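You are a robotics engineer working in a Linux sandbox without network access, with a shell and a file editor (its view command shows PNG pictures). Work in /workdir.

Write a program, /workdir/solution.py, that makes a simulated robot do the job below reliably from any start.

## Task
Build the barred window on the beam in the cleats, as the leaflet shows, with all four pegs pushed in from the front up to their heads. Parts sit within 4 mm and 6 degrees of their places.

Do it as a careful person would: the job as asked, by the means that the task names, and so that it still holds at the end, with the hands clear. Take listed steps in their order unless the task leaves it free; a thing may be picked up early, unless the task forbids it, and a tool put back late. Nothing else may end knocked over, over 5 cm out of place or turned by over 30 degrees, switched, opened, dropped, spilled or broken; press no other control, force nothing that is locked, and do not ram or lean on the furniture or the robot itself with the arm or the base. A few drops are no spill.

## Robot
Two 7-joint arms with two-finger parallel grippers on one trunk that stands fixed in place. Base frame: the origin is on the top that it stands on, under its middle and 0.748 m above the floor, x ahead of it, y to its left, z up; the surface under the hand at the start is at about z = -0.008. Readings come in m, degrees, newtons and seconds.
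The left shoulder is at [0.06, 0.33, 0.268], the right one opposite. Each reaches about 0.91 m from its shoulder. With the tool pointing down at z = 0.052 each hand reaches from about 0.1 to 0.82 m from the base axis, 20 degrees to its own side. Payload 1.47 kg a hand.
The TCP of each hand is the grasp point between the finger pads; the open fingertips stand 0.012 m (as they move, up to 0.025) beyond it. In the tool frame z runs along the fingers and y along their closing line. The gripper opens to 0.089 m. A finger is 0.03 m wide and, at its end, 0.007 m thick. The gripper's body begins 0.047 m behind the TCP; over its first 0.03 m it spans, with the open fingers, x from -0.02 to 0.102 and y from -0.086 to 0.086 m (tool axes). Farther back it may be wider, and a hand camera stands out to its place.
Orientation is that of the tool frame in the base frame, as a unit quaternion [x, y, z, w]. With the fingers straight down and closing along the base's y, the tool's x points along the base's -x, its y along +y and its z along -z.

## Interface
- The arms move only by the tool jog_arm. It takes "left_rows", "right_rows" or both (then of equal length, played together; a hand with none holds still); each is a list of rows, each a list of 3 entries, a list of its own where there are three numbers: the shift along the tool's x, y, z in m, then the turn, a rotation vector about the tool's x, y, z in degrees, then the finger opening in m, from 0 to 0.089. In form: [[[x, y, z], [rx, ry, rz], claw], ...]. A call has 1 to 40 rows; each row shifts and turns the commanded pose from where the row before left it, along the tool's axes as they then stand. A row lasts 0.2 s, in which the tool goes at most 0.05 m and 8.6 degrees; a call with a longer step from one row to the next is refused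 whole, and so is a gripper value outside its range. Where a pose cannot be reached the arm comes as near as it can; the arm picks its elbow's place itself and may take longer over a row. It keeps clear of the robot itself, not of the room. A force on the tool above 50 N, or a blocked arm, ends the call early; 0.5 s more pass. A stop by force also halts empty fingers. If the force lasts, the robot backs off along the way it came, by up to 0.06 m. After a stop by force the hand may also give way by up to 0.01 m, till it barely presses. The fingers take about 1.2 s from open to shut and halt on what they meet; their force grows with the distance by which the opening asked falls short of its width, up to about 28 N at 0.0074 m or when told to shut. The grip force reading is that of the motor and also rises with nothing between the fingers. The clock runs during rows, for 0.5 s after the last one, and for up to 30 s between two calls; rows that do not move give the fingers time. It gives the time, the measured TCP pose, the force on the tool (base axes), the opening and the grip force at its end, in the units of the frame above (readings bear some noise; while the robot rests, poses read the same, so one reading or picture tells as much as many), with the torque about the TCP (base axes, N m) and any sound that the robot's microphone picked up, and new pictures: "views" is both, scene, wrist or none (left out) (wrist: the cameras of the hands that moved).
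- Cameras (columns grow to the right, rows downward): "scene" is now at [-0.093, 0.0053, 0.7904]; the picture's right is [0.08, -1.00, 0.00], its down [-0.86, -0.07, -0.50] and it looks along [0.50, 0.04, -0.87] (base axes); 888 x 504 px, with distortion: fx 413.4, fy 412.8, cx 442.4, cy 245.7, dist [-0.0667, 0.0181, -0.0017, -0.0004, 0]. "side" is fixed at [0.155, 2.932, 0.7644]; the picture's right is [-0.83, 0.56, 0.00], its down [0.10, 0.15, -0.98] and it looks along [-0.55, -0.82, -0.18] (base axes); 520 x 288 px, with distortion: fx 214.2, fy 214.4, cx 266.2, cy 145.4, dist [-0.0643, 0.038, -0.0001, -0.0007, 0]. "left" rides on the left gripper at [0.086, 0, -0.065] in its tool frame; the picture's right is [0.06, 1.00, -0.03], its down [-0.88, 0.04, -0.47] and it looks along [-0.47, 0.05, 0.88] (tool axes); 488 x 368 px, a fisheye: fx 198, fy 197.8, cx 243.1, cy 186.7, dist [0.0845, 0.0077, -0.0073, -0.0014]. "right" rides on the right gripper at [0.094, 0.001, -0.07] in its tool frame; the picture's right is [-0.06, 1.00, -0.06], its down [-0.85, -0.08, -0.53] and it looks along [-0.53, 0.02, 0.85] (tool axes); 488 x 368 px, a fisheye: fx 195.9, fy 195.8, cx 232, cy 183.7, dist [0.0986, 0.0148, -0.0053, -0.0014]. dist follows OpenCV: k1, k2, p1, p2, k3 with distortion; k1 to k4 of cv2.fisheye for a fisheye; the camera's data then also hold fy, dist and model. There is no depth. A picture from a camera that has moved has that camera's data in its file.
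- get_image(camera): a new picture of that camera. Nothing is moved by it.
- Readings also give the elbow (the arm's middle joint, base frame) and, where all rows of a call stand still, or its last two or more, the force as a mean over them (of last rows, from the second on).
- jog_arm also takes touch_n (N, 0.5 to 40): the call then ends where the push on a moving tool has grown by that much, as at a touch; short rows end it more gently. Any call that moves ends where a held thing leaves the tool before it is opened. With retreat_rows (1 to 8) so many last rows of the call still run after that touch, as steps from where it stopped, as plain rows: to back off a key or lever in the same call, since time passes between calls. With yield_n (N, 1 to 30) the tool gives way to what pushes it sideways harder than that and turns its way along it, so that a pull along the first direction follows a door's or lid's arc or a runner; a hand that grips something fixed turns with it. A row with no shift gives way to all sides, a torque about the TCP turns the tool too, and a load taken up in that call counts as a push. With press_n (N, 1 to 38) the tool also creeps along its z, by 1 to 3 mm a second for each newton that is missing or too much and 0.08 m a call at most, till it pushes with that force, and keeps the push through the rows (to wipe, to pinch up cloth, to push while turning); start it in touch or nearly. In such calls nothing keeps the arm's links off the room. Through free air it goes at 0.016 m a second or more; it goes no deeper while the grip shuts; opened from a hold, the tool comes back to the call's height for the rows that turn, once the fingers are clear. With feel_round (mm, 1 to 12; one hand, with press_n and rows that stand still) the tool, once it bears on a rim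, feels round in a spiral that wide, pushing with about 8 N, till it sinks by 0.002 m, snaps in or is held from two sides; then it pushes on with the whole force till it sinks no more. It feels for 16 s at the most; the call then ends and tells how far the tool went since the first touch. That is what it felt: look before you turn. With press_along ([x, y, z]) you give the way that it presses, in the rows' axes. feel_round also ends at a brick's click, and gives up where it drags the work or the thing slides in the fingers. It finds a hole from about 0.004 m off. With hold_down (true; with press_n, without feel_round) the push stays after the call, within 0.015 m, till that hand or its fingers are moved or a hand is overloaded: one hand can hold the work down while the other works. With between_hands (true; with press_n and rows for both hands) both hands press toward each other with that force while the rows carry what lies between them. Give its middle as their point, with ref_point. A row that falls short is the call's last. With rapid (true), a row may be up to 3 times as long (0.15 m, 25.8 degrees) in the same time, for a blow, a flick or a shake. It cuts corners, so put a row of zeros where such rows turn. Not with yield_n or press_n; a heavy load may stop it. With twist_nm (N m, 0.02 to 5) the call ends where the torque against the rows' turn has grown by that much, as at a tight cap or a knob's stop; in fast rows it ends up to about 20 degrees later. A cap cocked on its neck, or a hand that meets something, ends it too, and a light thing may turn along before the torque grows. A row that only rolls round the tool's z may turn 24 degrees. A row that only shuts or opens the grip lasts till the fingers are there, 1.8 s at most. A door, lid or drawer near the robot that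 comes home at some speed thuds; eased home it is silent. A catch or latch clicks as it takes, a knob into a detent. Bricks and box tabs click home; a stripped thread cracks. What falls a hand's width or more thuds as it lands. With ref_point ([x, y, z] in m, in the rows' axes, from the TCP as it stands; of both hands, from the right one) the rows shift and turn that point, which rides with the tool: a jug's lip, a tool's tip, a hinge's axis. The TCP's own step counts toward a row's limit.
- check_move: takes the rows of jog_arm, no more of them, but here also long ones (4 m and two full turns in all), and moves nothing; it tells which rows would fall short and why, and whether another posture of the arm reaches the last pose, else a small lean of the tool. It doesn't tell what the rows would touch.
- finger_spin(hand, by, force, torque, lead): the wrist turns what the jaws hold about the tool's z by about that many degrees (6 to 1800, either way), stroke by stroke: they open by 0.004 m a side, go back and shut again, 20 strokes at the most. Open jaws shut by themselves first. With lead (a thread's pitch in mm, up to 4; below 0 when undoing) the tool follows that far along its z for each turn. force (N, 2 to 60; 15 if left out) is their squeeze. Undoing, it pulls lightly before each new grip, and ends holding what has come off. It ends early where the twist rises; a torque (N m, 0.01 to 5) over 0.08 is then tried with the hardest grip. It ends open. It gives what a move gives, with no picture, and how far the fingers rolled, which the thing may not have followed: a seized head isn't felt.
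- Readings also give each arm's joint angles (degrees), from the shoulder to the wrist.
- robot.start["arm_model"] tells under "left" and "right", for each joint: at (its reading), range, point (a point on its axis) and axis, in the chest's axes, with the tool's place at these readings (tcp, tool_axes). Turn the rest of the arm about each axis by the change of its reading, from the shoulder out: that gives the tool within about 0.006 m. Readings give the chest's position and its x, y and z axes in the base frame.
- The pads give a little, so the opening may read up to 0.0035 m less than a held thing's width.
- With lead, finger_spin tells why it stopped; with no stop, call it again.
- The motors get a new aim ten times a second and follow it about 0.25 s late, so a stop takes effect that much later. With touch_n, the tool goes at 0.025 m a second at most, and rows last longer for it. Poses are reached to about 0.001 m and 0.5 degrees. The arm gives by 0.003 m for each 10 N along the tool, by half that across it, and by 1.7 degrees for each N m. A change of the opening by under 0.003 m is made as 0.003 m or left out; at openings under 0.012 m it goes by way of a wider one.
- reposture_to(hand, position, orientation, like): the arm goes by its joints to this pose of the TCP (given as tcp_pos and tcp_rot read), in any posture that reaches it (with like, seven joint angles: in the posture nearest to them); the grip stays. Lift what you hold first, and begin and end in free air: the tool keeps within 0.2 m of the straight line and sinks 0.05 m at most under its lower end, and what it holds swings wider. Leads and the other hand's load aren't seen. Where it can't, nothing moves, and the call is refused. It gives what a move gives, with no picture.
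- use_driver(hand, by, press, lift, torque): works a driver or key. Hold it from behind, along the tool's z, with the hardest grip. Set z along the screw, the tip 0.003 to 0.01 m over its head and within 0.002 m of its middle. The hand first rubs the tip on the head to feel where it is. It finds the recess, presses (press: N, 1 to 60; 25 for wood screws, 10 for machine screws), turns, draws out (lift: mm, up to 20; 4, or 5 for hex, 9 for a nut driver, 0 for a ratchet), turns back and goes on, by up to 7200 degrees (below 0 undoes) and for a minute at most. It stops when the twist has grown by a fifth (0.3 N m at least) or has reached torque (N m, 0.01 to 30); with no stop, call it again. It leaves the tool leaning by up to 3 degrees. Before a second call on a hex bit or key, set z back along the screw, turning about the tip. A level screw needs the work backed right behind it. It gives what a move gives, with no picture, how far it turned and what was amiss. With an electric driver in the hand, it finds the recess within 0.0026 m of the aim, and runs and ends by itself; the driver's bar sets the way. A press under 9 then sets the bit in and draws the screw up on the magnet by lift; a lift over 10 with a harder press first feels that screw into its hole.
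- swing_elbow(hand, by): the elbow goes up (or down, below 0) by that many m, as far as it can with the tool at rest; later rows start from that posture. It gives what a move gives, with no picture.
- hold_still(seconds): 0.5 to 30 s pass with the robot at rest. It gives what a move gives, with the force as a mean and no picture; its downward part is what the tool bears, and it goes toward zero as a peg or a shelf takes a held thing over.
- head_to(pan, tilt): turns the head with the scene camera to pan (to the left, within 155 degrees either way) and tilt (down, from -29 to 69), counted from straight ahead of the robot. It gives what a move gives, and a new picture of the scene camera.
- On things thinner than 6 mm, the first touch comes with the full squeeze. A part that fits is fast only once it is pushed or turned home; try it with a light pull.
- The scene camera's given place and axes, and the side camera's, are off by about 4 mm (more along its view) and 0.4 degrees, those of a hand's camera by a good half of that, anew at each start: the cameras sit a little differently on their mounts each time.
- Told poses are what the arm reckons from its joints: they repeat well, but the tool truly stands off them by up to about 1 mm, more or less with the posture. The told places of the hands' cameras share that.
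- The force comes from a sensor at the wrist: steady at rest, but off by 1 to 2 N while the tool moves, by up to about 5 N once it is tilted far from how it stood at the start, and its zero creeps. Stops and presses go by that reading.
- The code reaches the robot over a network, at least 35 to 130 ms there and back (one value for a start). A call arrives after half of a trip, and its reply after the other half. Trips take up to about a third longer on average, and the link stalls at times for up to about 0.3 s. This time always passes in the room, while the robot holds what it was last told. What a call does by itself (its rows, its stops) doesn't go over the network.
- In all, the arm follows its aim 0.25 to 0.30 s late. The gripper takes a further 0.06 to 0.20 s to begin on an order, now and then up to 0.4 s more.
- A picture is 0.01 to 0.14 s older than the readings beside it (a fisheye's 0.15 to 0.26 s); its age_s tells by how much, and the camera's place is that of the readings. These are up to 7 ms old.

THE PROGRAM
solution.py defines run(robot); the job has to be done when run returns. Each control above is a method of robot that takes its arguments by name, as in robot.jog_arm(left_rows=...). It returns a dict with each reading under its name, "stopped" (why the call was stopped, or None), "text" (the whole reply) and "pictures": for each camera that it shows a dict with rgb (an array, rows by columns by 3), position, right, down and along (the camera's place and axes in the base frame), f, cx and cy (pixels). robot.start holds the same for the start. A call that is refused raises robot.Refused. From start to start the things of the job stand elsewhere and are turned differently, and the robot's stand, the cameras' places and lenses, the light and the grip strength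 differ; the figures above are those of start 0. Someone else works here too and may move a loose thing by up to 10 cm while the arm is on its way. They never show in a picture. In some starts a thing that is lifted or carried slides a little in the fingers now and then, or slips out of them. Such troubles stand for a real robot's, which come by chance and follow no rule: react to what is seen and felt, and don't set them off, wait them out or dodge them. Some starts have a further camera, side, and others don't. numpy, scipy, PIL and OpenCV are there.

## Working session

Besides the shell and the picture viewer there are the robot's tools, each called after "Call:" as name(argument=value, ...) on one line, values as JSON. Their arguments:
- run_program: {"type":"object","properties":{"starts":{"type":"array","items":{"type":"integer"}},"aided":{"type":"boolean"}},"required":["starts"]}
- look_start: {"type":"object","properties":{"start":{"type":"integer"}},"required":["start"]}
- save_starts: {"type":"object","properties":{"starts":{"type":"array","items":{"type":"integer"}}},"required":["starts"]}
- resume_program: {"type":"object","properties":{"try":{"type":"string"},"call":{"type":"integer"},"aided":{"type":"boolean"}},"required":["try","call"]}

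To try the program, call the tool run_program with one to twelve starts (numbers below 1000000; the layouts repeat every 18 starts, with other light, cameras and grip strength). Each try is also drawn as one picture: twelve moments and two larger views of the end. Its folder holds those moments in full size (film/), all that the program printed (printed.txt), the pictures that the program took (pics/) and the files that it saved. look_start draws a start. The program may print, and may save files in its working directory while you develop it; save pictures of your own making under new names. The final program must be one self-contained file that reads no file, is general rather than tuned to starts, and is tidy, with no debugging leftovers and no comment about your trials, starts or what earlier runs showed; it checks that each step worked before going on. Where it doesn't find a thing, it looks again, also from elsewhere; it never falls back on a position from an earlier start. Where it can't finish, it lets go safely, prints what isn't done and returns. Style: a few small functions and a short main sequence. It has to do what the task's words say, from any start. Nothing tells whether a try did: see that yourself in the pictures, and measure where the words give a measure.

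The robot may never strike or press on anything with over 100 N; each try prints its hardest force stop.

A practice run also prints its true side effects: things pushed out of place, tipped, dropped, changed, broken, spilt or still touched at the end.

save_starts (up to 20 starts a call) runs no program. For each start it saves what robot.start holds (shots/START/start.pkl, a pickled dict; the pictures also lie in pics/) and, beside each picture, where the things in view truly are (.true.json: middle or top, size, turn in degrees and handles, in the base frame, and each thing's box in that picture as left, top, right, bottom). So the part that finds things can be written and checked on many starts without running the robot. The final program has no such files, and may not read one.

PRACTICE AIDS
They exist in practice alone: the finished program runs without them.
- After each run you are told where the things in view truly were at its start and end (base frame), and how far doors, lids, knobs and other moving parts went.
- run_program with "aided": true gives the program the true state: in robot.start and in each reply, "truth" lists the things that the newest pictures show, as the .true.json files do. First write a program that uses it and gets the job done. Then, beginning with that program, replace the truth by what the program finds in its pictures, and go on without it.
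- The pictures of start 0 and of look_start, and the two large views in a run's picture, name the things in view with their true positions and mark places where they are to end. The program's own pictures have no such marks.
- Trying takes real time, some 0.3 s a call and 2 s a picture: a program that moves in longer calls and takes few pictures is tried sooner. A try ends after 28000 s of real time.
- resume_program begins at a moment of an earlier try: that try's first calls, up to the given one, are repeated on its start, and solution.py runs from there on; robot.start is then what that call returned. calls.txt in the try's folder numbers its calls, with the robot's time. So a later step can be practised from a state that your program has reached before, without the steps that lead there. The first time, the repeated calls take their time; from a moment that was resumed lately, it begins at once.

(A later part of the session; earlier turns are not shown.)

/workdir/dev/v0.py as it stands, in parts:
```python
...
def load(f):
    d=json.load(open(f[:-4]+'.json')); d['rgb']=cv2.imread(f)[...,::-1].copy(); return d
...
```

```bash
cd /workdir && cat src/c_shapes.py src/d_vision.py
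```

```text
# ---------------------------------------------------------------- the kit
# An edge sample is a row of: point, tangent, the normals of its two faces, and a radius. With a radius,
# the point lies on the axis of a round thing and stands for that thing's outline.

def samples(points, tangents, face_a, face_b, radius=0.0):
    columns = np.broadcast_arrays(points, tangents, face_a, face_b)
    return np.column_stack([*columns, np.broadcast_to(radius, len(points))])


def line(a, b, face_a, face_b, radius=0.0):
    a, b = np.array(a, float), np.array(b, float)
    count = int(np.sqrt(np.linalg.norm(b - a)) * 30) + 1
    return samples(a + (np.arange(count)[:, None] + 0.5) / count * (b - a), unit(b - a), face_a, face_b, radius)


def block_edges(solid):
    centre, _, half = box_parts(solid)
    rows = []
    for (u, v, w), i, j in product([(X, Y, Z), (Y, Z, X), (Z, X, Y)], SIDES, SIDES):
        middle = centre + half * (i * v + j * w)
        rows.append(line(middle - half * u, middle + half * u, i * v, j * w))
    return np.vstack(rows)


def rod_edges(a, b, radius):
    return np.vstack([line(a, b, 0 * X, 0 * X, side * radius) for side in SIDES])


def ring_edges(centre, normal, radius, hole=True, count=10):
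    angles = (np.arange(count)[:, None] + 0.5) * 2 * np.pi / count
    radial = np.cos(angles) * X + np.sin(angles) * np.cross(normal, X)
    return samples(centre + radius * radial, np.cross(normal, radial), normal, normal if hole else radial)


def oblong_edges(centre, normal, x, y):
    corners = [centre + i * x * X + j * y * Y for i, j in ((1, 1), (-1, 1), (-1, -1), (1, -1))]
    return np.vstack([line(a, b, normal, normal) for a, b in zip(corners, corners[1:] + corners[:1])])


SIDES = (-1, 1)
BAR_X = 0.043 * (np.arange(6) - 2.5)
POST_X = 0.165


def beam_shape(half, face, back):
    """A beam with its holes in the face at this height."""
    solid, out = box((-half, half), (-0.025, 0.025), (face, back)), np.sign(face - back) * Z
    edges = [block_edges(solid)] + [ring_edges(x * X + face * Z, out, 0.006) for x in BAR_X]
    edges += [oblong_edges(i * POST_X * X + face * Z, out, 0.0127, 0.0087) for i in SIDES]
    edges += [ring_edges(i * POST_X * X + j * 0.025 * Y + face * Z - 0.016 * out, j * Y, 0.0042)
              for i, j in product(SIDES, SIDES)]
    return edges, [solid]


def post_shape():
    solids = [box((-0.018, 0.018), (-0.025, 0.025), (-0.075, 0.075))]
    solids += [box((-0.0125, 0.0125), (-0.0085, 0.0085), (k * 0.075, k * 0.105)) for k in SIDES]
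    edges = [block_edges(solids[0])] + [oblong_edges(k * 0.105 * Z, k * Z, 0.0103, 0.0063) for k in SIDES]
    edges += [line((i * 0.0125, j * 0.0085, k * 0.076), (i * 0.0125, j * 0.0085, k * 0.101), i * X, j * Y)
              for i, j, k in product(SIDES, repeat=3)]
    edges += [ring_edges(j * 0.0085 * Y + k * 0.091 * Z, j * Y, 0.0044, count=6) for j, k in product(SIDES, SIDES)]
    return edges, solids


def bar_shape():
    edges = [rod_edges(0 * Z, k * 0.092 * Z, 0.006) for k in SIDES]
    edges += [ring_edges(k * 0.096 * Z, k * Z, 0.004, hole=False) for k in SIDES]
    return edges, [box((-0.006, 0.006), (-0.006, 0.006), (-0.096, 0.096))]


def collar_shape():
    edges = [rod_edges(-0.022 * Z, 0.022 * Z, 0.01)]
    edges += [ring_edges(k * 0.022 * Z, k * Z, 0.01, hole=False, count=14) for k in SIDES]
    edges += [ring_edges(k * 0.022 * Z, k * Z, 0.007, count=6) for k in SIDES]
    return edges, [box((-0.01, 0.01), (-0.01, 0.01), (-0.022, 0.022))]


def strap_shape():
    solid = box((-0.128, 0.128), (-0.0125, 0.0125), (-0.003, 0.003))
    return [block_edges(solid)] + [ring_edges(x * X + k * 0.003 * Z, k * Z, 0.0068)
                                   for x, k in product(BAR_X, SIDES)], [solid]


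def peg_shape():
    solids = [box(*[(-0.008, 0.008)] * 3), box((-0.004, 0.004), (0.008, 0.056), (-0.004, 0.004))]
    return [block_edges(solids[0]), rod_edges(0.009 * Y, 0.028 * Y, 0.004), rod_edges(0.028 * Y, 0.046 * Y, 0.004),
            rod_edges(0.0505 * Y, 0.0515 * Y, 0.0032)], solids


SHAPES = {kind: (np.vstack(edges), np.array(solids)) for kind, (edges, solids) in {
    "beam": beam_shape(0.225, 0.04, 0), "top beam": beam_shape(0.205, -0.02, 0.02), "post": post_shape(),
    "bar": bar_shape(), "collar": collar_shape(), "strap": strap_shape(), "peg": peg_shape()}.items()}

FURNITURE = np.array(
    [box((-1.5, 1.5), (-1, 1), (-0.1, -0.009)),                                               # bench
     box((-0.437, 0.437), (-0.126, 0.2), (-0.05, 0)),                                         # board
     box((-0.415, -0.288), (-0.095, 0.095), (0, 0.04)),                                       # bar rack
     box((0.287, 0.422), (0.053, 0.113), (0, 0.028)),                                         # post rack
     box((-0.11, 0.11), (-0.077, -0.067), (0, 0.004))]                                        # peg rail
    + [box((i * 0.205, i * 0.238), (-0.039, 0.039), (0, 0.03)) for i in SIDES]                # cleats
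    + [box((i * x, i * (x + 0.01)), (0.147, 0.183), (0, 0.014))                               # strap rests
       for i, x in product(SIDES, (0.061, 0.23))]
    + [box((x - 0.004, x + 0.004), (y - 0.004, y + 0.004), (0, 0.014))                        # collar pins
       for x, y in product((0.315, 0.385), (-0.015, -0.08))])
LEAFLET = shift(0, 0.21, 0) @ turn(X, -20) @ box((-0.3, 0.3), (0, 0.2), (0, 0.32))


class Part:
    """A part of the kit, at the kit's scale, where it is believed to be."""

    def __init__(self, kind, at, scale):
        self.kind, self.pose, self.scale = kind, at, scale

    @property
    def centre(self):
        return self.pose[:3, 3]

    @property
    def edges(self):
        return SHAPES[self.kind][0] * np.r_[[self.scale] * 3, [1] * 9, self.scale]

    @property
    def solids(self):
        return np.diag([self.scale] * 3 + [1]) @ SHAPES[self.kind][1]

    def boxes(self):
        return self.pose @ self.solids

    def cores(self):
        """Boxes just inside the part, which hide what lies behind it."""
        slim = 0.65 if self.kind in ("bar", "collar") else 0.9
        half = box_parts(self.solids)[2]
        return self.boxes() * np.pad(np.where(half > 0.02, 1 - 0.001 / half, slim), ((0, 0), (0, 1)),
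                                     constant_values=1)[:, None]


# ---------------------------------------------------------------- seeing

class View:
    """A picture of a hand camera, with the boxes of the hands that stand in it."""

    def __init__(self, picture, arm, hands):
        self.picture, self.arm, self.hands = picture, arm, hands
        self.told = camera_pose(picture)
        self.image = cv2.GaussianBlur(picture["rgb"].astype(np.float32), (0, 0), 0.7)

    @property
    def eye(self):
        return self.told @ twist(self.arm.camera_error)

    def pixels(self, local):
        """Where points given in the camera's frame appear, and whether they are in the picture."""
        lens, (k1, k2, k3, k4) = self.picture, map(float, self.picture["dist"])
        off_axis = np.sqrt(local[..., 0] ** 2 + local[..., 1] ** 2) + 1e-9
        angle = np.arctan2(off_axis, local[..., 2])
        square = angle * angle
        gain = angle * (1 + square * (k1 + square * (k2 + square * (k3 + square * k4)))) / off_axis
        u, v = lens["f"] * gain * local[..., 0] + lens["cx"], lens["fy"] * gain * local[..., 1] + lens["cy"]
        rows, columns = self.image.shape[:2]
        return np.stack([u, v], -1), (angle < 1.12) & (u > 4) & (v > 4) & (u < columns - 5) & (v < rows - 5)

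    def project(self, points):
        return self.pixels(carry(inverse(self.eye), points))

    def match(self, part, eye, cores, reach):
        """Pairs the part's visible edge samples with picture edges up to reach pixels off.

        Gives the points, each one's offset in pixels, that offset's slope in space, and the edge's strength.
        """
        edges, own_eye = part.edges, (inverse(part.pose) @ eye)[:3, 3]
        sight = unit(own_eye - edges[:, :3])
        facing = np.maximum((edges[:, 6:9] * sight).sum(1), (edges[:, 9:12] * sight).sum(1)) > 0.12
        points = carry(part.pose, edges[:, :3] + edges[:, 12:] * unit(np.cross(edges[:, 3:6], sight)))
        uv, inside = self.pixels(carry(inverse(eye), points))
        seen = inside & (facing | (edges[:, 12] != 0)) & ~hidden(eye[:3, 3], points, np.vstack([cores, self.hands]))
        points, uv, tangents = points[seen], uv[seen], edges[seen, 3:6] @ part.pose[:3, :3].T
        if not seen.any():
            return points, np.zeros(0), points, np.zeros(0)
        flow = (self.pixels(carry(inverse(eye), points[:, None] + 1e-5 * np.eye(3)))[0] - uv[:, None]) / 1e-5
        along = unit((tangents[:, None] @ flow)[:, 0])
        across, steps = along[:, ::-1] * (1, -1), np.arange(-reach - 1, reach + 1.1, 0.5)
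        lines = uv[:, None] + steps[:, None] * across[:, None]
        colours = sum(cv2.remap(self.image, (lines + k * along[:, None]).astype(np.float32), None, cv2.INTER_CUBIC)
                      for k in (-1, 0, 1)) / 3
        change = np.linalg.norm(colours[:, 2:] - colours[:, :-2], axis=2) / (colours.mean((1, 2))[:, None] + 15)
        before, here, after = change[:, :-2], change[:, 1:-1], change[:, 2:]
        peaks = np.where((here >= before) & (here >= after), np.minimum(here / 0.2, 1.5), 0)
        best = np.arange(len(uv)), np.argmax(peaks * np.exp(-(steps[2:-2] / reach) ** 2), 1)
        offsets = steps[2:-2][best[1]] + ((before - after) / np.minimum(before - 2 * here + after, -1e-6))[best] / 4
        return points, offsets, (flow @ across[..., None])[..., 0], np.clip(2 * peaks[best] - 0.4, 0, 1)


def camera_pose(picture):
    axes = np.column_stack([picture["right"], picture["down"], picture["along"]])
    return pose(picture["position"], Rotation.from_matrix(axes).as_matrix())


def levers(frame, points, slopes):
    """How offsets change when the points are shifted along and turned about the frame's axes."""
    return np.hstack([slopes @ frame[:3, :3], np.cross(points - frame[:3, 3], slopes) @ frame[:3, :3]])


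def spread(mm, degrees):
    return np.r_[np.broadcast_to(mm, 3) / 1000, np.radians(np.broadcast_to(degrees, 3))] + 1e-7


def fit(free, views, others=(), reaches=(3, 2, 1.5, 1.5), calibrate=False):
    """Moves parts onto the pictures' edges by least squares; gives the share of each one's edges that is seen.

    free lists (part, frame, spread): how far the part may shift along and turn about that frame's axes.
    Each view may be a little off its told place. To calibrate is to fit the kit's scale and the hand
    cameras' mounting errors too.
    """
    arms = list({view.arm.name: view.arm for view in views}.values()) if calibrate else []
    sigma = np.array([item[2] for item in free] + [spread(0.4, 0.07)] * len(views) + [spread(2.5, 0.3)] * len(arms)
                     + [[0.05 if calibrate else 1e-7] * 6])
    state = np.zeros_like(sigma)
    for k, arm in enumerate(arms, len(free) + len(views)):
        state[k] = arm.camera_error
    first = [(part.pose, part.scale) for part, _, _ in free]
    for reach in reaches:
        cores = np.vstack([part.cores() for part in [item[0] for item in free] + list(others)])
        found = []
        for (i, (part, frame, _)), (j, view) in product(enumerate(free), enumerate(views, len(free))):
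            eye = view.eye @ twist(state[j])
            points, offsets, slopes, strengths = view.match(part, eye, cores, reach)
            J = np.zeros((len(points),) + state.shape)
            J[:, i], J[:, j] = levers(frame, points, slopes), -levers(eye, points, slopes)
            J[:, -1, 0] = ((points - part.centre) * slopes).sum(1)
            if calibrate:
                J[:, len(free) + len(views) + arms.index(view.arm)] = J[:, j]
            found.append((J.reshape(len(J), state.size), offsets, strengths, np.full(len(J), i)))
        J, offsets, strengths, owner = map(np.concatenate, zip(*found))
        misses = offsets
        for _ in range(5):
            weighted = J.T * strengths / (1 + (4 * misses / reach) ** 2) / 0.5 ** 2
            step = np.linalg.solve(weighted @ J + np.diag(sigma.ravel() ** -2),
                                   weighted @ offsets - (state / sigma ** 2).ravel())
            misses = offsets - J @ step
        state += step.reshape(state.shape)
        for (part, frame, _), (at, scale), change in zip(free, first, state):
            part.pose, part.scale = frame @ twist(change) @ inverse(frame) @ at, scale * (1 + state[-1, 0])
        for k, arm in enumerate(arms, len(free) + len(views)):
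            arm.camera_error = state[k].copy()
    hits = strengths * (np.abs(misses) < 0.8)
    return [hits[owner == i].sum() / ((owner == i).sum() + 5) for i in range(len(free))]


def spot_beam(view, height=0.043, grain=0.0015):
    """The best match in a view for the beam's row of dark holes, as (score, beam)."""
    grid = np.stack(np.meshgrid(np.arange(0.05, 0.7, grain), np.arange(-0.7, 0.7, grain), [height], indexing="ij"), -1)
    uv, inside = view.project(grid[:, :, 0])
    flat = np.log(cv2.remap(view.image[..., 0], uv.astype(np.float32), None, cv2.INTER_LINEAR) + 8)
    dark = cv2.GaussianBlur(cv2.morphologyEx(flat, cv2.MORPH_BLACKHAT, np.ones((17, 17))), (0, 0), 2.5) * inside
    blobs = np.argwhere((dark == cv2.dilate(dark, np.ones((13, 13)))) & (dark > 0.2))
    blobs = blobs[np.argsort(-dark[tuple(blobs.T)])[:400]]
    run = (blobs[None] - blobs[:, None]) / np.ptp(BAR_X)
    i, j = np.nonzero((np.abs(np.linalg.norm(run, axis=2) * grain - 0.96) < 0.13) & (run[..., 1] < 0))
    if not len(i):
        return 0, None
    middle, run = (blobs[i] + blobs[j]) / 2, run[i, j]

    def shade(xs, y=0.0):
        at = middle[:, None] + np.array(xs)[:, None] * run[:, None] + y * (run[:, ::-1] * (1, -1))[:, None]
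        return cv2.remap(flat, at[..., ::-1].astype(np.float32), None, cv2.INTER_LINEAR)

    holes = np.r_[BAR_X, -POST_X, POST_X]
    around = np.min([shade(holes + 0.021), shade(holes - 0.021), shade(holes, 0.016), shade(holes, -0.016)], 0)
    scores = np.clip(around - shade(holes), -0.3, 0.6).mean(1)
    k = np.argmax(scores)
    scale = np.linalg.norm(run[k]) * grain
    at = shift(*(grid[0, 0, 0, :2] + middle[k] * grain), height - 0.04 * scale)
    return scores[k], Part("beam", at @ turn(Z, np.degrees(np.arctan2(run[k, 1], run[k, 0]))), scale)
```

```bash
cd /workdir && cat dev/arm0.py dev/truth.py dev/mont.py; cat solution.py | tail -120
```

```text
DOWN=turn(Y,180)
np.set_printoptions(precision=4,suppress=True,linewidth=160)
class Arm:
    def __init__(s,robot,name):
        s.r=robot; s.n=name; d=robot.start; s.read(d); s.claw=s.w if s.w>0.06 else s.w; s.aim=s.T.copy()
        s.chain=Chain(d['arm_model'][name],pose(d['chest position'],np.transpose(d['chest axes'])))
        c=d['pictures'].get(name) or robot.get_image(camera=name)['pictures'][name]
        s.mount=inverse(s.T)@pose(c['position'],Rotation.from_matrix(np.column_stack([c['right'],c['down'],c['along']])).as_matrix())
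        s.claw=min(s.claw,0.089)
    def read(s,d):
        s.d=d; s.T=pose(d[s.n+'_tcp_pos'],Rotation.from_quat(d[s.n+'_tcp_rot']).as_matrix())
        s.F=np.array(d[s.n+'_wrist_force']); s.M=np.array(d[s.n+'_wrist_torque']); s.w=d[s.n+'_opening']; s.q=np.radians(d[s.n+'_joint angles'])
    def log(s,tag):
        d=s.d; known=('left_','right_','time_s','chest','head pan','left joints allow','right joints allow')
        print(s.n,tag,s.aim[:3,3],'err',((s.T-s.aim)[:3,3]*1000).round(1),round(apart(s.T,s.aim)[1],2),'F',s.F,'M',s.M,'w',s.w,'q',np.degrees(s.q).round(0),d['time_s'],[l for l in d['text'].split('\n') if not l.startswith(known)])
    def go(s,*way,step=0.045,wait=0,**k):
        P=densify([s.aim,*way],step); D=inverse(np.concatenate([s.aim[None],P[:-1]]))@P
        if 'views' in k: wait=2
        rows=[[d[:3,3].tolist(),np.degrees(rotvec(d)).tolist(),s.claw] for d in D]+[[[0,0,0],[0,0,0],s.claw]]*wait
        d=s.r.jog_arm(**{s.n+'_rows':rows},**k); s.read(d); s.aim=P[-1]; s.log('go')
        if d['stopped'] or apart(s.T,s.aim)[0]>0.004 or apart(s.T,s.aim)[1]>2: s.aim=s.T
        return d
    def jump(s,T):
        q,c=s.chain.postures(T[None]); q=q[0,np.argmin(c[0]+0.05*np.abs(q[0,:,6]-s.q[6]))]
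        try: s.read(s.r.reposture_to(hand=s.n,position=T[:3,3].tolist(),orientation=Rotation.from_matrix(T[:3,:3]).as_quat().tolist(),like=np.degrees(q).tolist()))
        except s.r.Refused as e: print('REFUSED',e,c); return False
        s.aim=T; s.log('jump %s %s'%(np.degrees(q).round(0),c[0])); return True
    def grip(s,w):
        s.claw=w; d=s.r.jog_arm(**{s.n+'_rows':[[[0,0,0],[0,0,0],w]]}); s.read(d); s.log('grip %s %s'%(w,d[s.n+'_gripper_force'])); return d
    def view(s,target,along,dist,down=(0,0,1)):
        along=unit(np.array(along,float)); y=np.array(down,float); y=unit(y-along*(y@along))
        return pose(np.array(target)-along*dist,np.column_stack([np.cross(y,along),y,along]))@inverse(s.mount)
    def pic(s): return s.r.get_image(camera=s.n)
    def up(s,z): return s.go(shift(z=z-s.aim[2,3])@s.aim)
    def visit(s,T,high=0.3,pic=True):
        if s.aim[2,3]<high-0.01: s.up(high)
        if s.jump(shift(z=max(0,high-T[2,3]))@T): s.go(T,**({'views':'wrist'} if pic else {}))
import json,numpy as np
from scipy.optimize import least_squares
def things(s):
    seen={}
    for ss in (s%18,s%18+18):
      for c in ('scene','left','right','side'):
        d=json.load(open(f'/workdir/shots/{ss}/pics/000_{c}.true.json'))
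        for t in d['things']:
            if not any(k[0]==t['name'] and np.linalg.norm(np.subtract(k[1],t['centre']))<0.006 for k in seen): seen[(t['name'],tuple(t['centre']))]=t
    out={}
    for k in sorted(seen): out.setdefault(k[0].split()[-1],[]).append(seen[k])
    return out
def window(s):
    T=things(s); sc=T['beam'][0]['size'][0]/0.41; B=np.array([t['centre'][:2] for t in T['bar']])
    N=np.array([(x,y) for x in (-0.316,-0.386) for y in (-0.065,0,0.065)])*sc
    def f(p):
        c,s_=np.cos(p[2]),np.sin(p[2]); P=N@np.array([[c,s_],[-s_,c]])+p[:2]
        d=B[:,None]-P; return d[np.arange(len(B)),np.linalg.norm(d,axis=2).argmin(1)].ravel()
    a=np.radians(T['beam'][0]['yaw']-180); c0=B.mean(0)+0.351*sc*np.array([np.cos(a),np.sin(a)])
    p=least_squares(f,[*c0,a]).x; c,s_=np.cos(p[2]),np.sin(p[2])
    W=np.eye(4); W[:2,:2]=[[c,-s_],[s_,c]]; W[:2,3]=p[:2]; W[2,3]=np.mean([T['beam'][0]['foot_top_z'][0],T['beam'][0]['centre'][2]-0.02*sc,T['beam'][0]['foot_top_z'][1]-0.04*sc])
    return W,sc,np.degrees(p[2])
if __name__=='__main__':
  for s in range(18):
    W,sc,a=window(s); T=things(s); print(s,'W',W[:3,3].round(3),'yaw %.0f'%(a+90),'s %.3f'%sc)
    for k in ('post','collar','strap','beam'):
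        print('  ',k,end=' ')
        for t in T[k]:
            p=(np.linalg.inv(W)@[*t['centre'],1])[:3]/sc*1000; print('(%d %d %d%s%s)'%(*p.round(),'' if k=='collar' else ' y%d'%((t['yaw']-a+90)%180-90),' t%d'%t['tilt'] if t['tilt'] else ''),end='')
    print()
import sys,cv2,numpy as np,glob,os
# mont.py out scale cols files...
out,sc,cols=sys.argv[1],float(sys.argv[2]),int(sys.argv[3])
ims=[]
for f in sys.argv[4:]:
    im=cv2.imread(f)
    if ('left' in os.path.basename(f) or 'right' in os.path.basename(f)) and not os.environ.get('NOROT'): im=cv2.rotate(im,cv2.ROTATE_180)
    im=cv2.resize(im,None,fx=sc,fy=sc,interpolation=cv2.INTER_CUBIC if sc>=1 else cv2.INTER_AREA)
    g=float(os.environ.get('G',1))
    if g!=1: im=(255*(im/255.)**g).astype(np.uint8)
    cv2.putText(im,os.path.basename(f)[:-4],(5,18),0,0.6,(0,255,255),2)
    ims.append(im)
h=max(i.shape[0] for i in ims); w=max(i.shape[1] for i in ims)
ims=[cv2.copyMakeBorder(i,0,h-i.shape[0],0,w-i.shape[1],0) for i in ims]
while len(ims)%cols: ims.append(ims[0]*0)
cv2.imwrite(out,np.vstack([np.hstack(ims[i:i+cols]) for i in range(0,len(ims),cols)]))
                + np.maximum(0, 1 - (q[..., 3] - 0.4) / 0.5) ** 2)

    def solve(self, q, goals, rounds, relax=0.0):
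        """Damped least-squares steps toward the goals; gives the postures and how far they miss."""
        low, high = self.low + 0.06, self.high - 0.06
        for left in range(rounds, -1, -1):
            T, points, axes = self.forward(q)
            error = np.hstack([goals[..., :3, 3] - T[:, :3, 3], 0.25 * rotvec(goals @ inverse(T))])
            if not left:
                return q, np.linalg.norm(error, axis=1)
            J = np.concatenate([np.cross(axes, T[:, None, :3, 3] - points), 0.25 * axes], 2).transpose(0, 2, 1)
            wish = np.zeros_like(q)
            if relax and left > 4:
                slope = (self.strain(q[:, None] + 1e-3 * np.eye(7)) - self.strain(q)[:, None]) / 1e-3
                wish = np.clip(-relax * slope, -0.2, 0.2)
            for _ in range(2):
                rest = error[..., None] - J @ wish[..., None]
                step = wish + (J.transpose(0, 2, 1) @ np.linalg.solve(
                    J @ J.transpose(0, 2, 1) + 1e-4 * np.eye(6), rest))[..., 0]
                J = J * ~(((q <= low) & (step < 0)) | ((q >= high) & (step > 0)))[:, None]
            q = np.clip(q + step / np.maximum(1, np.abs(step).max(1, keepdims=True) / 0.4), low, high)

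    def postures(self, goals):
        """For each goal, easy postures with the wrist wound either way, and their strain (inf: no reach)."""
        away = goals[:, :3, 3] - 0.25 * goals[:, :3, 2] - self.shoulder
        seeds = np.tile(np.radians([0.0, -10, 0, 110, 0, 70, 0]), (len(goals), 2, 1))
        seeds[..., 0] = (np.arctan2(away[:, 1], away[:, 0]) * np.sign(self.axes[0, 2]))[:, None]
        seeds[..., 6] = np.radians([-100, 100])
        q, miss = self.solve(seeds.reshape(-1, 7), np.repeat(goals, 2, 0), 26, relax=0.25)
        return q.reshape(-1, 2, 7), np.where(miss < 0.001, self.strain(q), np.inf).reshape(-1, 2)

    def follow(self, q, way):
        """The postures along a way from posture q, or None where the arm would fall short."""
        trail = [q[None]]
        for goal in densify(way, 0.05, 12):
            q, miss = self.solve(trail[-1], goal, 3)
            if miss[0] > 0.002:
                return None
            trail.append(q)
        return np.concatenate(trail)
DOWN=turn(Y,180)
np.set_printoptions(precision=4,suppress=True,linewidth=160)
class Arm:
    def __init__(s,robot,name):
        s.r=robot; s.n=name; d=robot.start; s.read(d); s.claw=s.w if s.w>0.06 else s.w; s.aim=s.T.copy()
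        s.chain=Chain(d['arm_model'][name],pose(d['chest position'],np.transpose(d['chest axes'])))
        c=d['pictures'].get(name) or robot.get_image(camera=name)['pictures'][name]
        s.mount=inverse(s.T)@pose(c['position'],Rotation.from_matrix(np.column_stack([c['right'],c['down'],c['along']])).as_matrix())
        s.claw=min(s.claw,0.089)
    def read(s,d):
        s.d=d; s.T=pose(d[s.n+'_tcp_pos'],Rotation.from_quat(d[s.n+'_tcp_rot']).as_matrix())
        s.F=np.array(d[s.n+'_wrist_force']); s.M=np.array(d[s.n+'_wrist_torque']); s.w=d[s.n+'_opening']; s.q=np.radians(d[s.n+'_joint angles'])
    def log(s,tag):
        d=s.d; known=('left_','right_','time_s','chest','head pan','left joints allow','right joints allow')
        print(s.n,tag,s.aim[:3,3],'err',((s.T-s.aim)[:3,3]*1000).round(1),round(apart(s.T,s.aim)[1],2),'F',s.F,'M',s.M,'w',s.w,'q',np.degrees(s.q).round(0),d['time_s'],[l for l in d['text'].split('\n') if not l.startswith(known)])
    def go(s,*way,step=0.045,wait=0,**k):
        P=densify([s.aim,*way],step); D=inverse(np.concatenate([s.aim[None],P[:-1]]))@P
        if 'views' in k: wait=2
        rows=[[d[:3,3].tolist(),np.degrees(rotvec(d)).tolist(),s.claw] for d in D]+[[[0,0,0],[0,0,0],s.claw]]*wait
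        d=s.r.jog_arm(**{s.n+'_rows':rows},**k); s.read(d); s.aim=P[-1]; s.log('go')
        if d['stopped'] or apart(s.T,s.aim)[0]>0.004 or apart(s.T,s.aim)[1]>2: s.aim=s.T
        return d
    def jump(s,T):
        q,c=s.chain.postures(T[None]); q=q[0,np.argmin(c[0]+0.05*np.abs(q[0,:,6]-s.q[6]))]
        try: s.read(s.r.reposture_to(hand=s.n,position=T[:3,3].tolist(),orientation=Rotation.from_matrix(T[:3,:3]).as_quat().tolist(),like=np.degrees(q).tolist()))
        except s.r.Refused as e: print('REFUSED',e,c); return False
        s.aim=T; s.log('jump %s %s'%(np.degrees(q).round(0),c[0])); return True
    def grip(s,w):
        s.claw=w; d=s.r.jog_arm(**{s.n+'_rows':[[[0,0,0],[0,0,0],w]]}); s.read(d); s.log('grip %s %s'%(w,d[s.n+'_gripper_force'])); return d
    def view(s,target,along,dist,down=(0,0,1)):
        along=unit(np.array(along,float)); y=np.array(down,float); y=unit(y-along*(y@along))
        return pose(np.array(target)-along*dist,np.column_stack([np.cross(y,along),y,along]))@inverse(s.mount)
    def pic(s): return s.r.get_image(camera=s.n)
    def up(s,z): return s.go(shift(z=z-s.aim[2,3])@s.aim)
    def visit(s,T,high=0.3,pic=True):
        if s.aim[2,3]<high-0.01: s.up(high)
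        if s.jump(shift(z=max(0,high-T[2,3]))@T): s.go(T,**({'views':'wrist'} if pic else {}))
def run(robot):
    L=Arm(robot,'left'); R=Arm(robot,'right')
    W=shift(0.3241,0.0419,0)@turn(Z,12.3-90)
    D=turn(Z,90)@DOWN
    at=lambda x,y,z,yaw=12.3:shift(x,y,z)@turn(Z,yaw)@DOWN
    R.jump(at(0.35,-0.5,0.35,-40))
    L.visit(at(0.26,0.125,0.035))
    L.visit(at(0.222,0.13,0.035,100),0.12)
    L.visit(at(0.52,0.235,0.05),0.12)
    L.up(0.3)
    L.grip(0.03)
    L.visit(at(0.323,0.355,0.178,42))
    L.grip(0)
    L.go(at(0.323,0.355,0.38,42),views='wrist')
    L.go(at(0.30,0.0,0.42,0),views='wrist')
    R.visit(R.view([0.30,0.0,0.25],[0.34,0.94,-0.3],0.25),0.35)
    R.up(0.35); R.jump(at(0.35,-0.4,0.35,-40))
    L.go(at(0.323,0.355,0.42,42))
    L.go(at(0.323,0.355,0.225,42),views='wrist')
    L.go(at(0.323,0.355,0.176,42),touch_n=10,views='wrist')
    L.grip(0.03)
    L.up(0.3)
    for az,el in ((-6,0.05),(39,0.3),(84,0.05),(-6,2)):
        R.visit(R.view([0.423,-0.196,0.185],[np.cos(np.radians(az)),np.sin(np.radians(az)),-el],0.15),0.33)
    R.up(0.35); R.jump(at(0.35,-0.4,0.35,-40))
    L.grip(0.08)
    L.visit(at(0.424,0.051,0.035,100))
    L.grip(0)
    L.go(at(0.424,0.051,0.45,100),views='wrist')
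    R.visit(R.view([0.44,-0.08,0.42],[0.5,0.3,0.6],0.2),0.3)
    R.jump(at(0.25,-0.4,0.35,-40))
    L.go(at(0.424,0.051,0.05,100))
    L.go(at(0.424,0.051,0.03,100),touch_n=5)
    L.grip(0.08)
    L.up(0.3)
    # fingers as seen by the other hand
    L.jump(at(0.35,0.05,0.4,0))
    R.jump(R.view([0.35,0.05,0.43],[0,1,0],0.3))
    R.pic()
    L.grip(0.02); L.go(at(0.35,0.05,0.4,90)); R.pic()
    L.grip(0.089); R.pic()
    L.go(at(0.9,0.05,0.4,90))
    L.go(at(0.35,0.05,0.4,90))
```

View /workdir/start0/pics/000_scene.png

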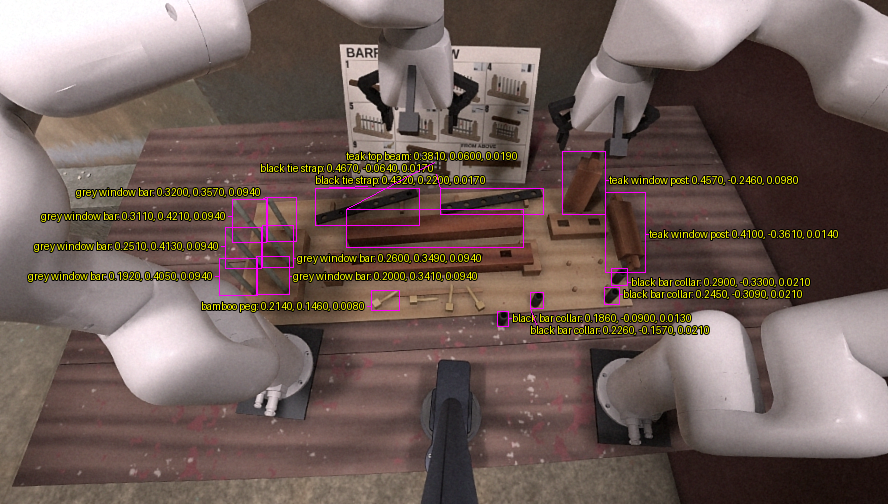

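```bash
cd /workdir && python dev/truth.py; ls runs/006_start12/pics | head -50; ls runs/005_start12/pics | head -60; ls tmp pics
```

```text
0 W [0.299 0.058 0.001] yaw 8 s 0.929
   post (462 58 14 y0 t89)(347 125 105 y66)   collar (141 -142 13)(219 -109 22)(383 -110 22)(412 -65 22)   strap (-154 165 17 y15)(154 162 17 y8)   beam (9 88 20 y1)
1 W [0.277 0.165 0.004] yaw 1 s 0.961
   post (469 65 9 y17 t90)(311 197 19 y-68 t90)   collar (203 -206 13)(422 -109 22)(222 -86 22)(366 -18 22)   strap (-155 167 18 y-3)(150 168 18 y0)   beam (-3 102 20 y-4)
2 W [ 0.36  -0.163  0.002] yaw 14 s 0.924
   post (486 -115 14 y-2 t86)(303 226 16 y-89 t85)   collar (201 -190 13)(245 -53 22)(417 -52 22)(392 10 22)   strap (-152 169 17 y-8)(150 164 17 y0)   beam (-11 95 20 y-1)
3 W [0.322 0.066 0.009] yaw 11 s 0.959
   post (385 98 52 y-1 t90)(568 74 9 y4 t90)   collar (132 -159 13)(146 -62 22)(351 -97 22)(416 -87 22)   strap (-159 169 17 y-1)(154 163 17 y0)   beam (-6 95 20 y-1)
4 W [0.313 0.109 0.002] yaw -8 s 0.937
   post (259 97 104 y59)(382 151 18 y19 t90)   collar (375 -234 13)(379 -102 22)(128 -104 22)(223 -52 22)   strap (152 165 17 y6)(-161 165 17 y4)   beam (-13 92 20 y-1)
5 W [ 0.352 -0.161  0.005] yaw 14 s 0.954
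   post (511 155 16 y20 t90)(274 222 16 y-89 t93)   collar (352 -282 13)(129 -151 0 t90)(411 -97 22)(332 -18 22)   strap (-162 167 17 y5)(148 170 17 y-8)   beam (-1 95 20 y0)
6 W [ 0.321  0.111 -0.001] yaw -33 s 0.973
   post (288 1 106 y56)(361 138 18 y18 t90)   collar (405 -102 22)(356 -80 22)(252 -103 22)(152 -113 22)   strap (152 169 17 y1)(-154 168 17 y15)   beam (-1 94 20 y0)
7 W [ 0.301 -0.157  0.007] yaw -6 s 0.968
   post (464 -128 13 y-32 t90)(460 142 16 y0 t93)   collar (411 -90 22)(215 -66 22)(411 -39 22)(176 -58 22)   strap (156 162 17 y0)(-155 162 17 y10)   beam (4 99 20 y2)
8 W [0.333 0.21  0.008] yaw -1 s 0.985
   post (429 32 105 y-70)(371 50 55 y10 t113)   collar (120 -269 13)(416 -115 22)(217 -102 22)(345 -82 22)   strap (153 168 17 y6)(-153 168 17 y9)   beam (-8 99 20 y0)
9 W [ 0.348 -0.24   0.007] yaw 13 s 0.995
   post (339 134 105 y39)(430 122 105 y-20)   collar (179 -89 22)(378 -113 22)(130 -53 22)(396 -54 22)   strap (-159 164 17 y18)(152 168 17 y4)   beam (3 96 20 y2)
10 W [ 0.319 -0.049  0.002] yaw -10 s 0.988
   post (244 59 105 y72)(469 132 14 y0 t92)   collar (163 -162 13)(430 -98 22)(403 -73 22)(173 -58 22)   strap (157 167 17 y-16)(-152 163 17 y7)   beam (-2 90 20 y0)
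11 W [ 0.356 -0.26   0.008] yaw 12 s 0.993
   post (314 82 105 y3)(568 90 16 y-71 t90)   collar (181 -199 13)(191 -56 22)(412 -77 22)(407 -41 22)   strap (-153 166 17 y3)(157 171 17 y-7)   beam (-10 95 20 y-2)
12 W [ 0.325  0.04  -0.   ] yaw 12 s 0.976
   post (258 48 105 y71)(380 166 18 y6 t90)   collar (379 -254 12)(130 -96 22)(295 -95 22)(420 -5 22)   strap (-153 164 17 y5)(147 168 17 y2)   beam (10 101 20 y-2)
13 W [0.339 0.057 0.   ] yaw -6 s 0.946
   post (253 67 106 y-64)(375 124 106 y42)   collar (211 -219 14)(185 -114 22)(420 -74 22)(355 -19 22)   strap (151 166 17 y-2)(-151 164 17 y1)   beam (-12 81 20 y2)
14 W [ 0.291  0.1   -0.   ] yaw 7 s 0.929
   post (269 7 55 y-15 t71)(394 95 53 y27 t90)   collar (177 -147 13)(472 -118 13)(273 -58 22)(425 2 22)   strap (-161 163 17 y-2)(159 165 17 y-13)   beam (9 99 20 y-1)
15 W [0.346 0.045 0.   ] yaw -10 s 0.944
   post (561 39 9 y-9 t90)(236 106 105 y0)   collar (192 -186 14)(459 -93 14)(256 -78 22)(477 -23 1 t90)   strap (159 168 17 y-1)(-153 160 17 y5)   beam (-7 86 20 y4)
16 W [ 0.334 -0.32   0.006] yaw 13 s 0.976
   post (377 32 105 y21)(356 162 105 y-37)   collar (68 -268 13)(423 -199 13)(260 -86 22)(396 -63 22)   strap (-156 162 17 y0)(159 165 17 y-18)   beam (-2 98 20 y-2)
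17 W [0.323 0.242 0.007] yaw -4 s 0.934
   post (577 -8 16 y75 t90)(437 130 18 y-4 t90)   collar (38 -281 13)(201 -201 13)(411 -156 13)(400 -30 22)   strap (150 164 17 y-3)(-156 170 17 y20)   beam (-5 83 20 y4)
000_left.json
000_left.png
000_right.json
000_right.png
000_scene.json
000_scene.png
000_side.json
000_side.png
003_left.json
003_left.png
007_left.json
007_left.png
011_left.json
011_left.png
017_left.json
017_left.png
019_left.json
019_left.png
021_left.json
021_left.png
024_right.json
024_right.png
029_left.json
029_left.png
030_left.json
030_left.png
035_right.json
035_right.png
040_right.json
040_right.png
044_right.json
044_right.png
048_right.json
048_right.png
054_left.json
054_left.png
057_left.json
057_left.png
060_right.json
060_right.png
071_right.json
071_right.png
074_right.json
074_right.png
077_right.json
077_right.png
000_left.json
000_left.png
000_right.json
000_right.png
000_scene.json
000_scene.png
000_side.json
000_side.png
002_left.json
002_left.png
006_left.json
006_left.png
009_left.json
009_left.png
013_left.json
013_left.png
016_left.json
016_left.png
020_left.json
020_left.png
024_left.json
024_left.png
029_left.json
029_left.png
033_left.json
033_left.png
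037_left.json
037_left.png
042_left.json
042_left.png
044_left.json
044_left.png
045_left.json
045_left.png
050_right.json
050_right.png
052_left.json
052_left.png
054_left.json
054_left.png
062_right.json
062_right.png
065_right.json
065_right.png
069_right.json
069_right.png
073_right.json
073_right.png
079_left.json
079_left.png
081_left.json
081_left.png
083_right.json
083_right.png
083_scene.json
083_scene.png
pics:

tmp:
a.png
b.png
c.png
fix12.pkl
g0.png
g1.png
g2.png
lay.py
t.py
```

```bash
cd /workdir && python dev/mont.py tmp/m.png 1 4 $(ls runs/005_start12/pics/*.png | grep -E 'left|right' | head -12)
```

```text
(no output)
```

View /workdir/tmp/m.png

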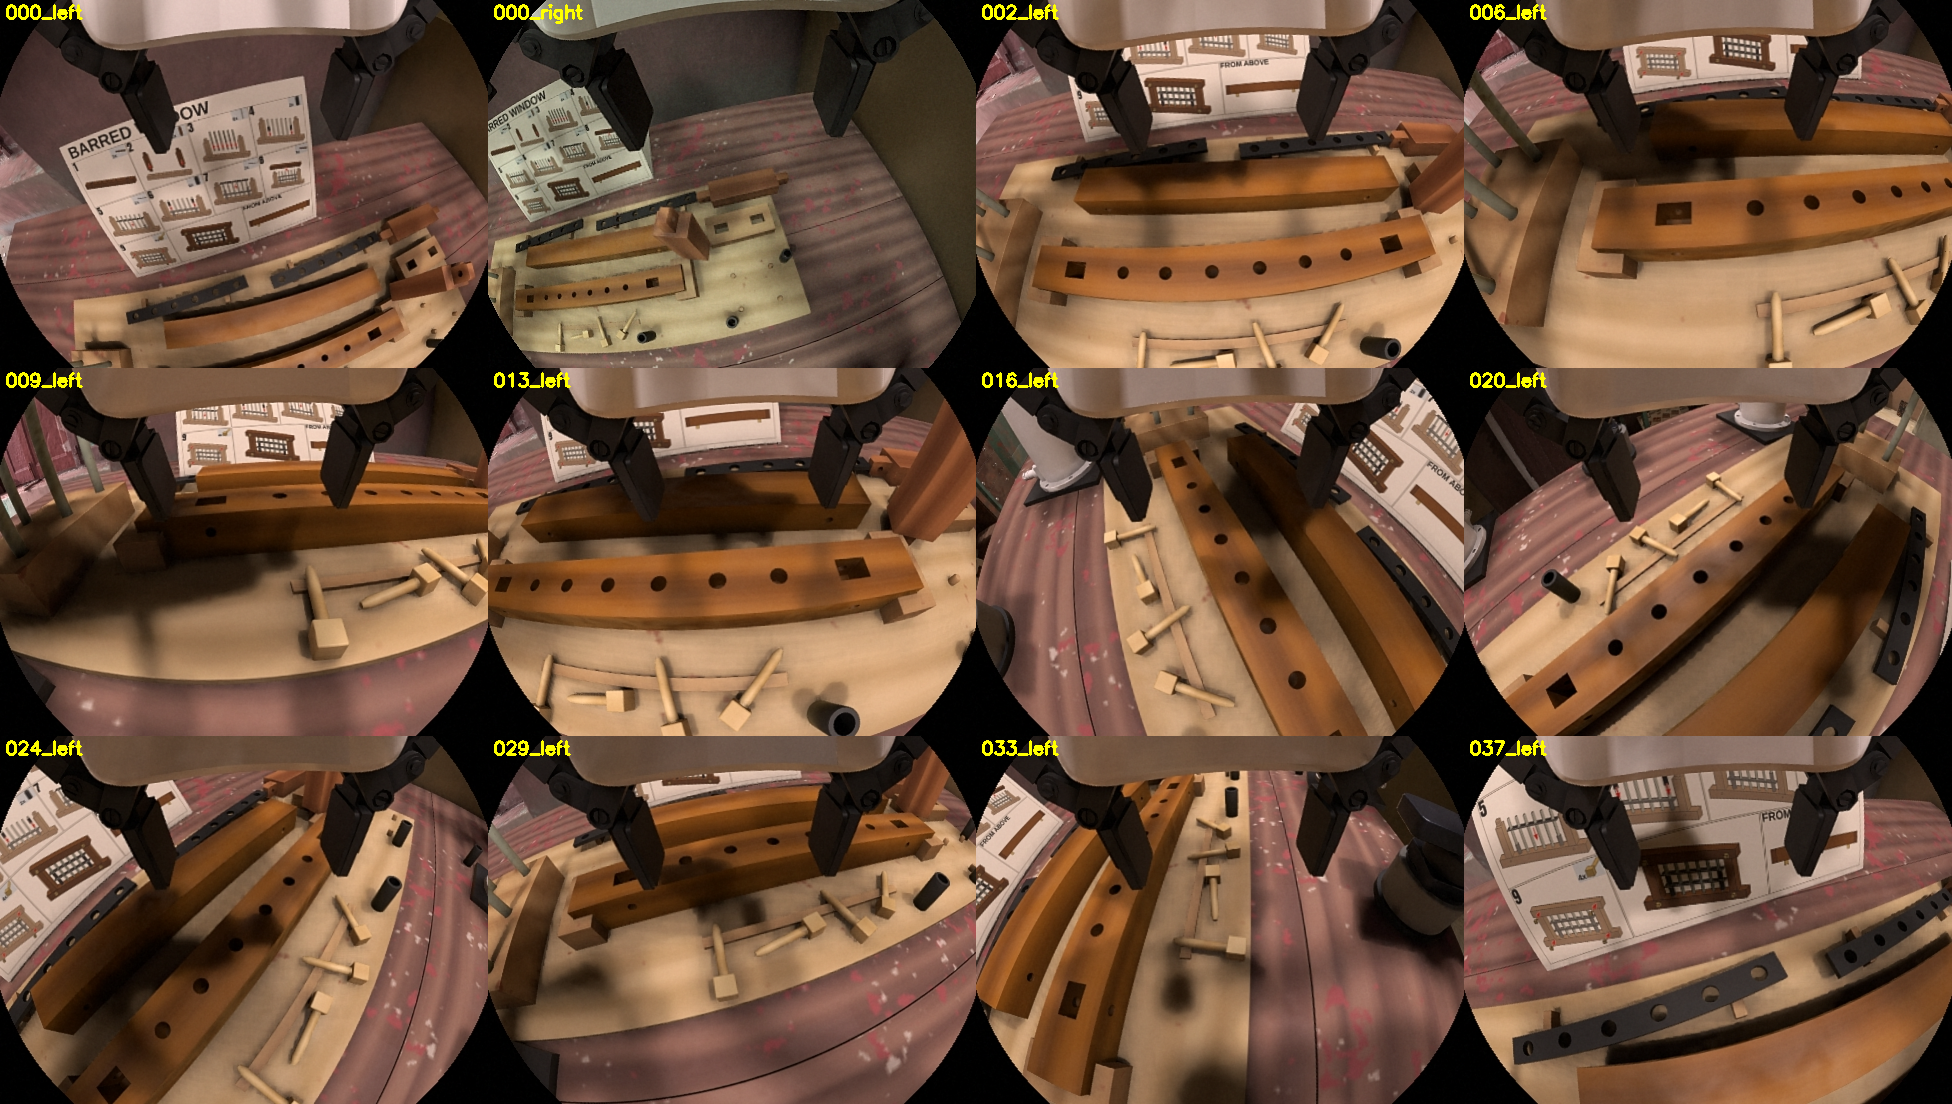

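```bash
cd /workdir && python -c "
import pickle,numpy as np
d=pickle.load(open('shots/0/start.pkl','rb'))
np.set_printoptions(precision=3,suppress=True)
for k,v in d['arm_model']['left'].items(): print(k,np.array(v))
print(d.keys()); print({k:v for k,v in d['pictures']['left'].items() if k!='rgb'})
"; cat shots/0/pics/000_scene.true.json | head -c 1500; cat runs/006_start12/calls.txt | head -20 | cut -c1-250; python dev/mont.py tmp/m.png 1.5 3 runs/006_start12/pics/07*_right.png runs/006_start12/pics/000_side.png shots/3/pics/000_side.png shots/5/pics/000_side.png
```

```text
at [  44.79  -13.34   -5.99  114.07   -1.63   79.14 -140.72]
range [[-175.  175.]
 [-116.  118.]
 [-175.  175.]
 [  -3.  181.]
 [-175.  175.]
 [ -95.  178.]
 [-175.  175.]]
point [[0.06  0.33  0.   ]
 [0.06  0.33  0.   ]
 [0.012 0.378 0.285]
 [0.052 0.346 0.297]
 [0.325 0.125 0.309]
 [0.325 0.125 0.309]
 [0.384 0.077 0.212]]
axis [[ 0.     0.    -1.   ]
 [ 0.705  0.71   0.   ]
 [ 0.164 -0.163 -0.973]
 [ 0.629  0.777 -0.024]
 [-0.761  0.621  0.187]
 [ 0.633  0.774  0.004]
 [-0.003 -0.002  1.   ]]
slides [False False False False False False False]
tcp [0.385 0.078 0.062]
tool_axes [[-1.    -0.    -0.003]
 [-0.     1.     0.002]
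 [ 0.003  0.002 -1.   ]]
dict_keys(['stopped', 'text', 'time_s', 'left_tcp_pos', 'left_tcp_rot', 'left_wrist_force', 'left_wrist_torque', 'left_opening', 'left_gripper_force', 'left_joint angles', 'left_elbow', 'right_tcp_pos', 'right_tcp_rot', 'right_wrist_force', 'right_wrist_torque', 'right_opening', 'right_gripper_force', 'right_joint angles', 'right_elbow', 'chest position', 'chest axes', 'head pan, tilt', 'pictures', 'arm_model'])
{'position': array([0.299, 0.078, 0.396]), 'right': array([-0.064,  0.998,  0.027]), 'down': array([0.88 , 0.044, 0.472]), 'along': array([ 0.47 ,  0.054, -0.881]), 'f': 198.0, 'cx': 243.1, 'cy': 186.7, 'fy': 197.8, 'dist': array([ 0.085,  0.008, -0.007, -0.001]), 'model': 'fisheye', 'age_s': 0.248}
{"time_s": 0.0, "things": [{"name": "teak window post", "centre": [0.41, -0.361, 0.014], "size": [0.033, 0.046, 0.195], "yaw": 97.0, "tilt": 89, "foot_top_z": [-0.008, 0.035], "box": [605, 192, 645, 272]}, {"name": "teak window post", "centre": [0.457, -0.246, 0.098], "size": [0.033, 0.046, 0.195], "yaw": -16.0, "tilt": 0, "foot_top_z": [0.001, 0.196], "box": [562, 151, 605, 214]}, {"name": "grey window bar", "centre": [0.192, 0.405, 0.094], "size": [0.011, 0.011, 0.178], "yaw": 6.0, "tilt": 0, "foot_top_z": [0.004, 0.183], "box": [219, 258, 257, 295]}, {"name": "grey window bar", "centre": [0.251, 0.413, 0.094], "size": [0.011, 0.011, 0.178], "yaw": -21.0, "tilt": 0, "foot_top_z": [0.004, 0.183], "box": [225, 227, 261, 268]}, {"name": "grey window bar", "centre": [0.311, 0.421, 0.094], "size": [0.011, 0.011, 0.178], "yaw": -139.0, "tilt": 0, "foot_top_z": [0.004, 0.183], "box": [232, 199, 266, 242]}, {"name": "grey window bar", "centre": [0.2, 0.341, 0.094], "size": [0.011, 0.011, 0.178], "yaw": 45.0, "tilt": 0, "foot_top_z": [0.004, 0.183],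 "box": [256, 256, 289, 294]}, {"name": "grey window bar", "centre": [0.26, 0.349, 0.094], "size": [0.011, 0.011, 0.178], "yaw": 179.0, "tilt": 0, "foot_top_z": [0.004, 0.183], "box": [262, 225, 293, 267]}, {"name": "grey window bar", "centre": [0.32, 0.357, 0.094], "size": [0.011, 0.011, 0.178], "yaw": 177.0, "tilt": 0, "foot_top_z": [0.004, 0.183], "box": [267, 197, 296, 241]}, {"name": "black bar collar", "centre": [0.186, -0.09, 0.0131 2.5 s reposture_to
2 4.4 s reposture_to
3 6.6 s jog_arm
4 7.6 s jog_arm
5 10.2 s reposture_to
6 11.6 s jog_arm
7 12.7 s jog_arm
8 15.9 s reposture_to
9 17.3 s jog_arm
10 19.1 s jog_arm
11 20.7 s jog_arm
12 22.6 s reposture_to
13 24.2 s jog_arm
14 25.6 s jog_arm
15 27.6 s jog_arm
16 30.2 s jog_arm
17 36.7 s reposture_to
18 37.9 s jog_arm
19 38.8 s jog_arm
20 45.1 s reposture_to
```

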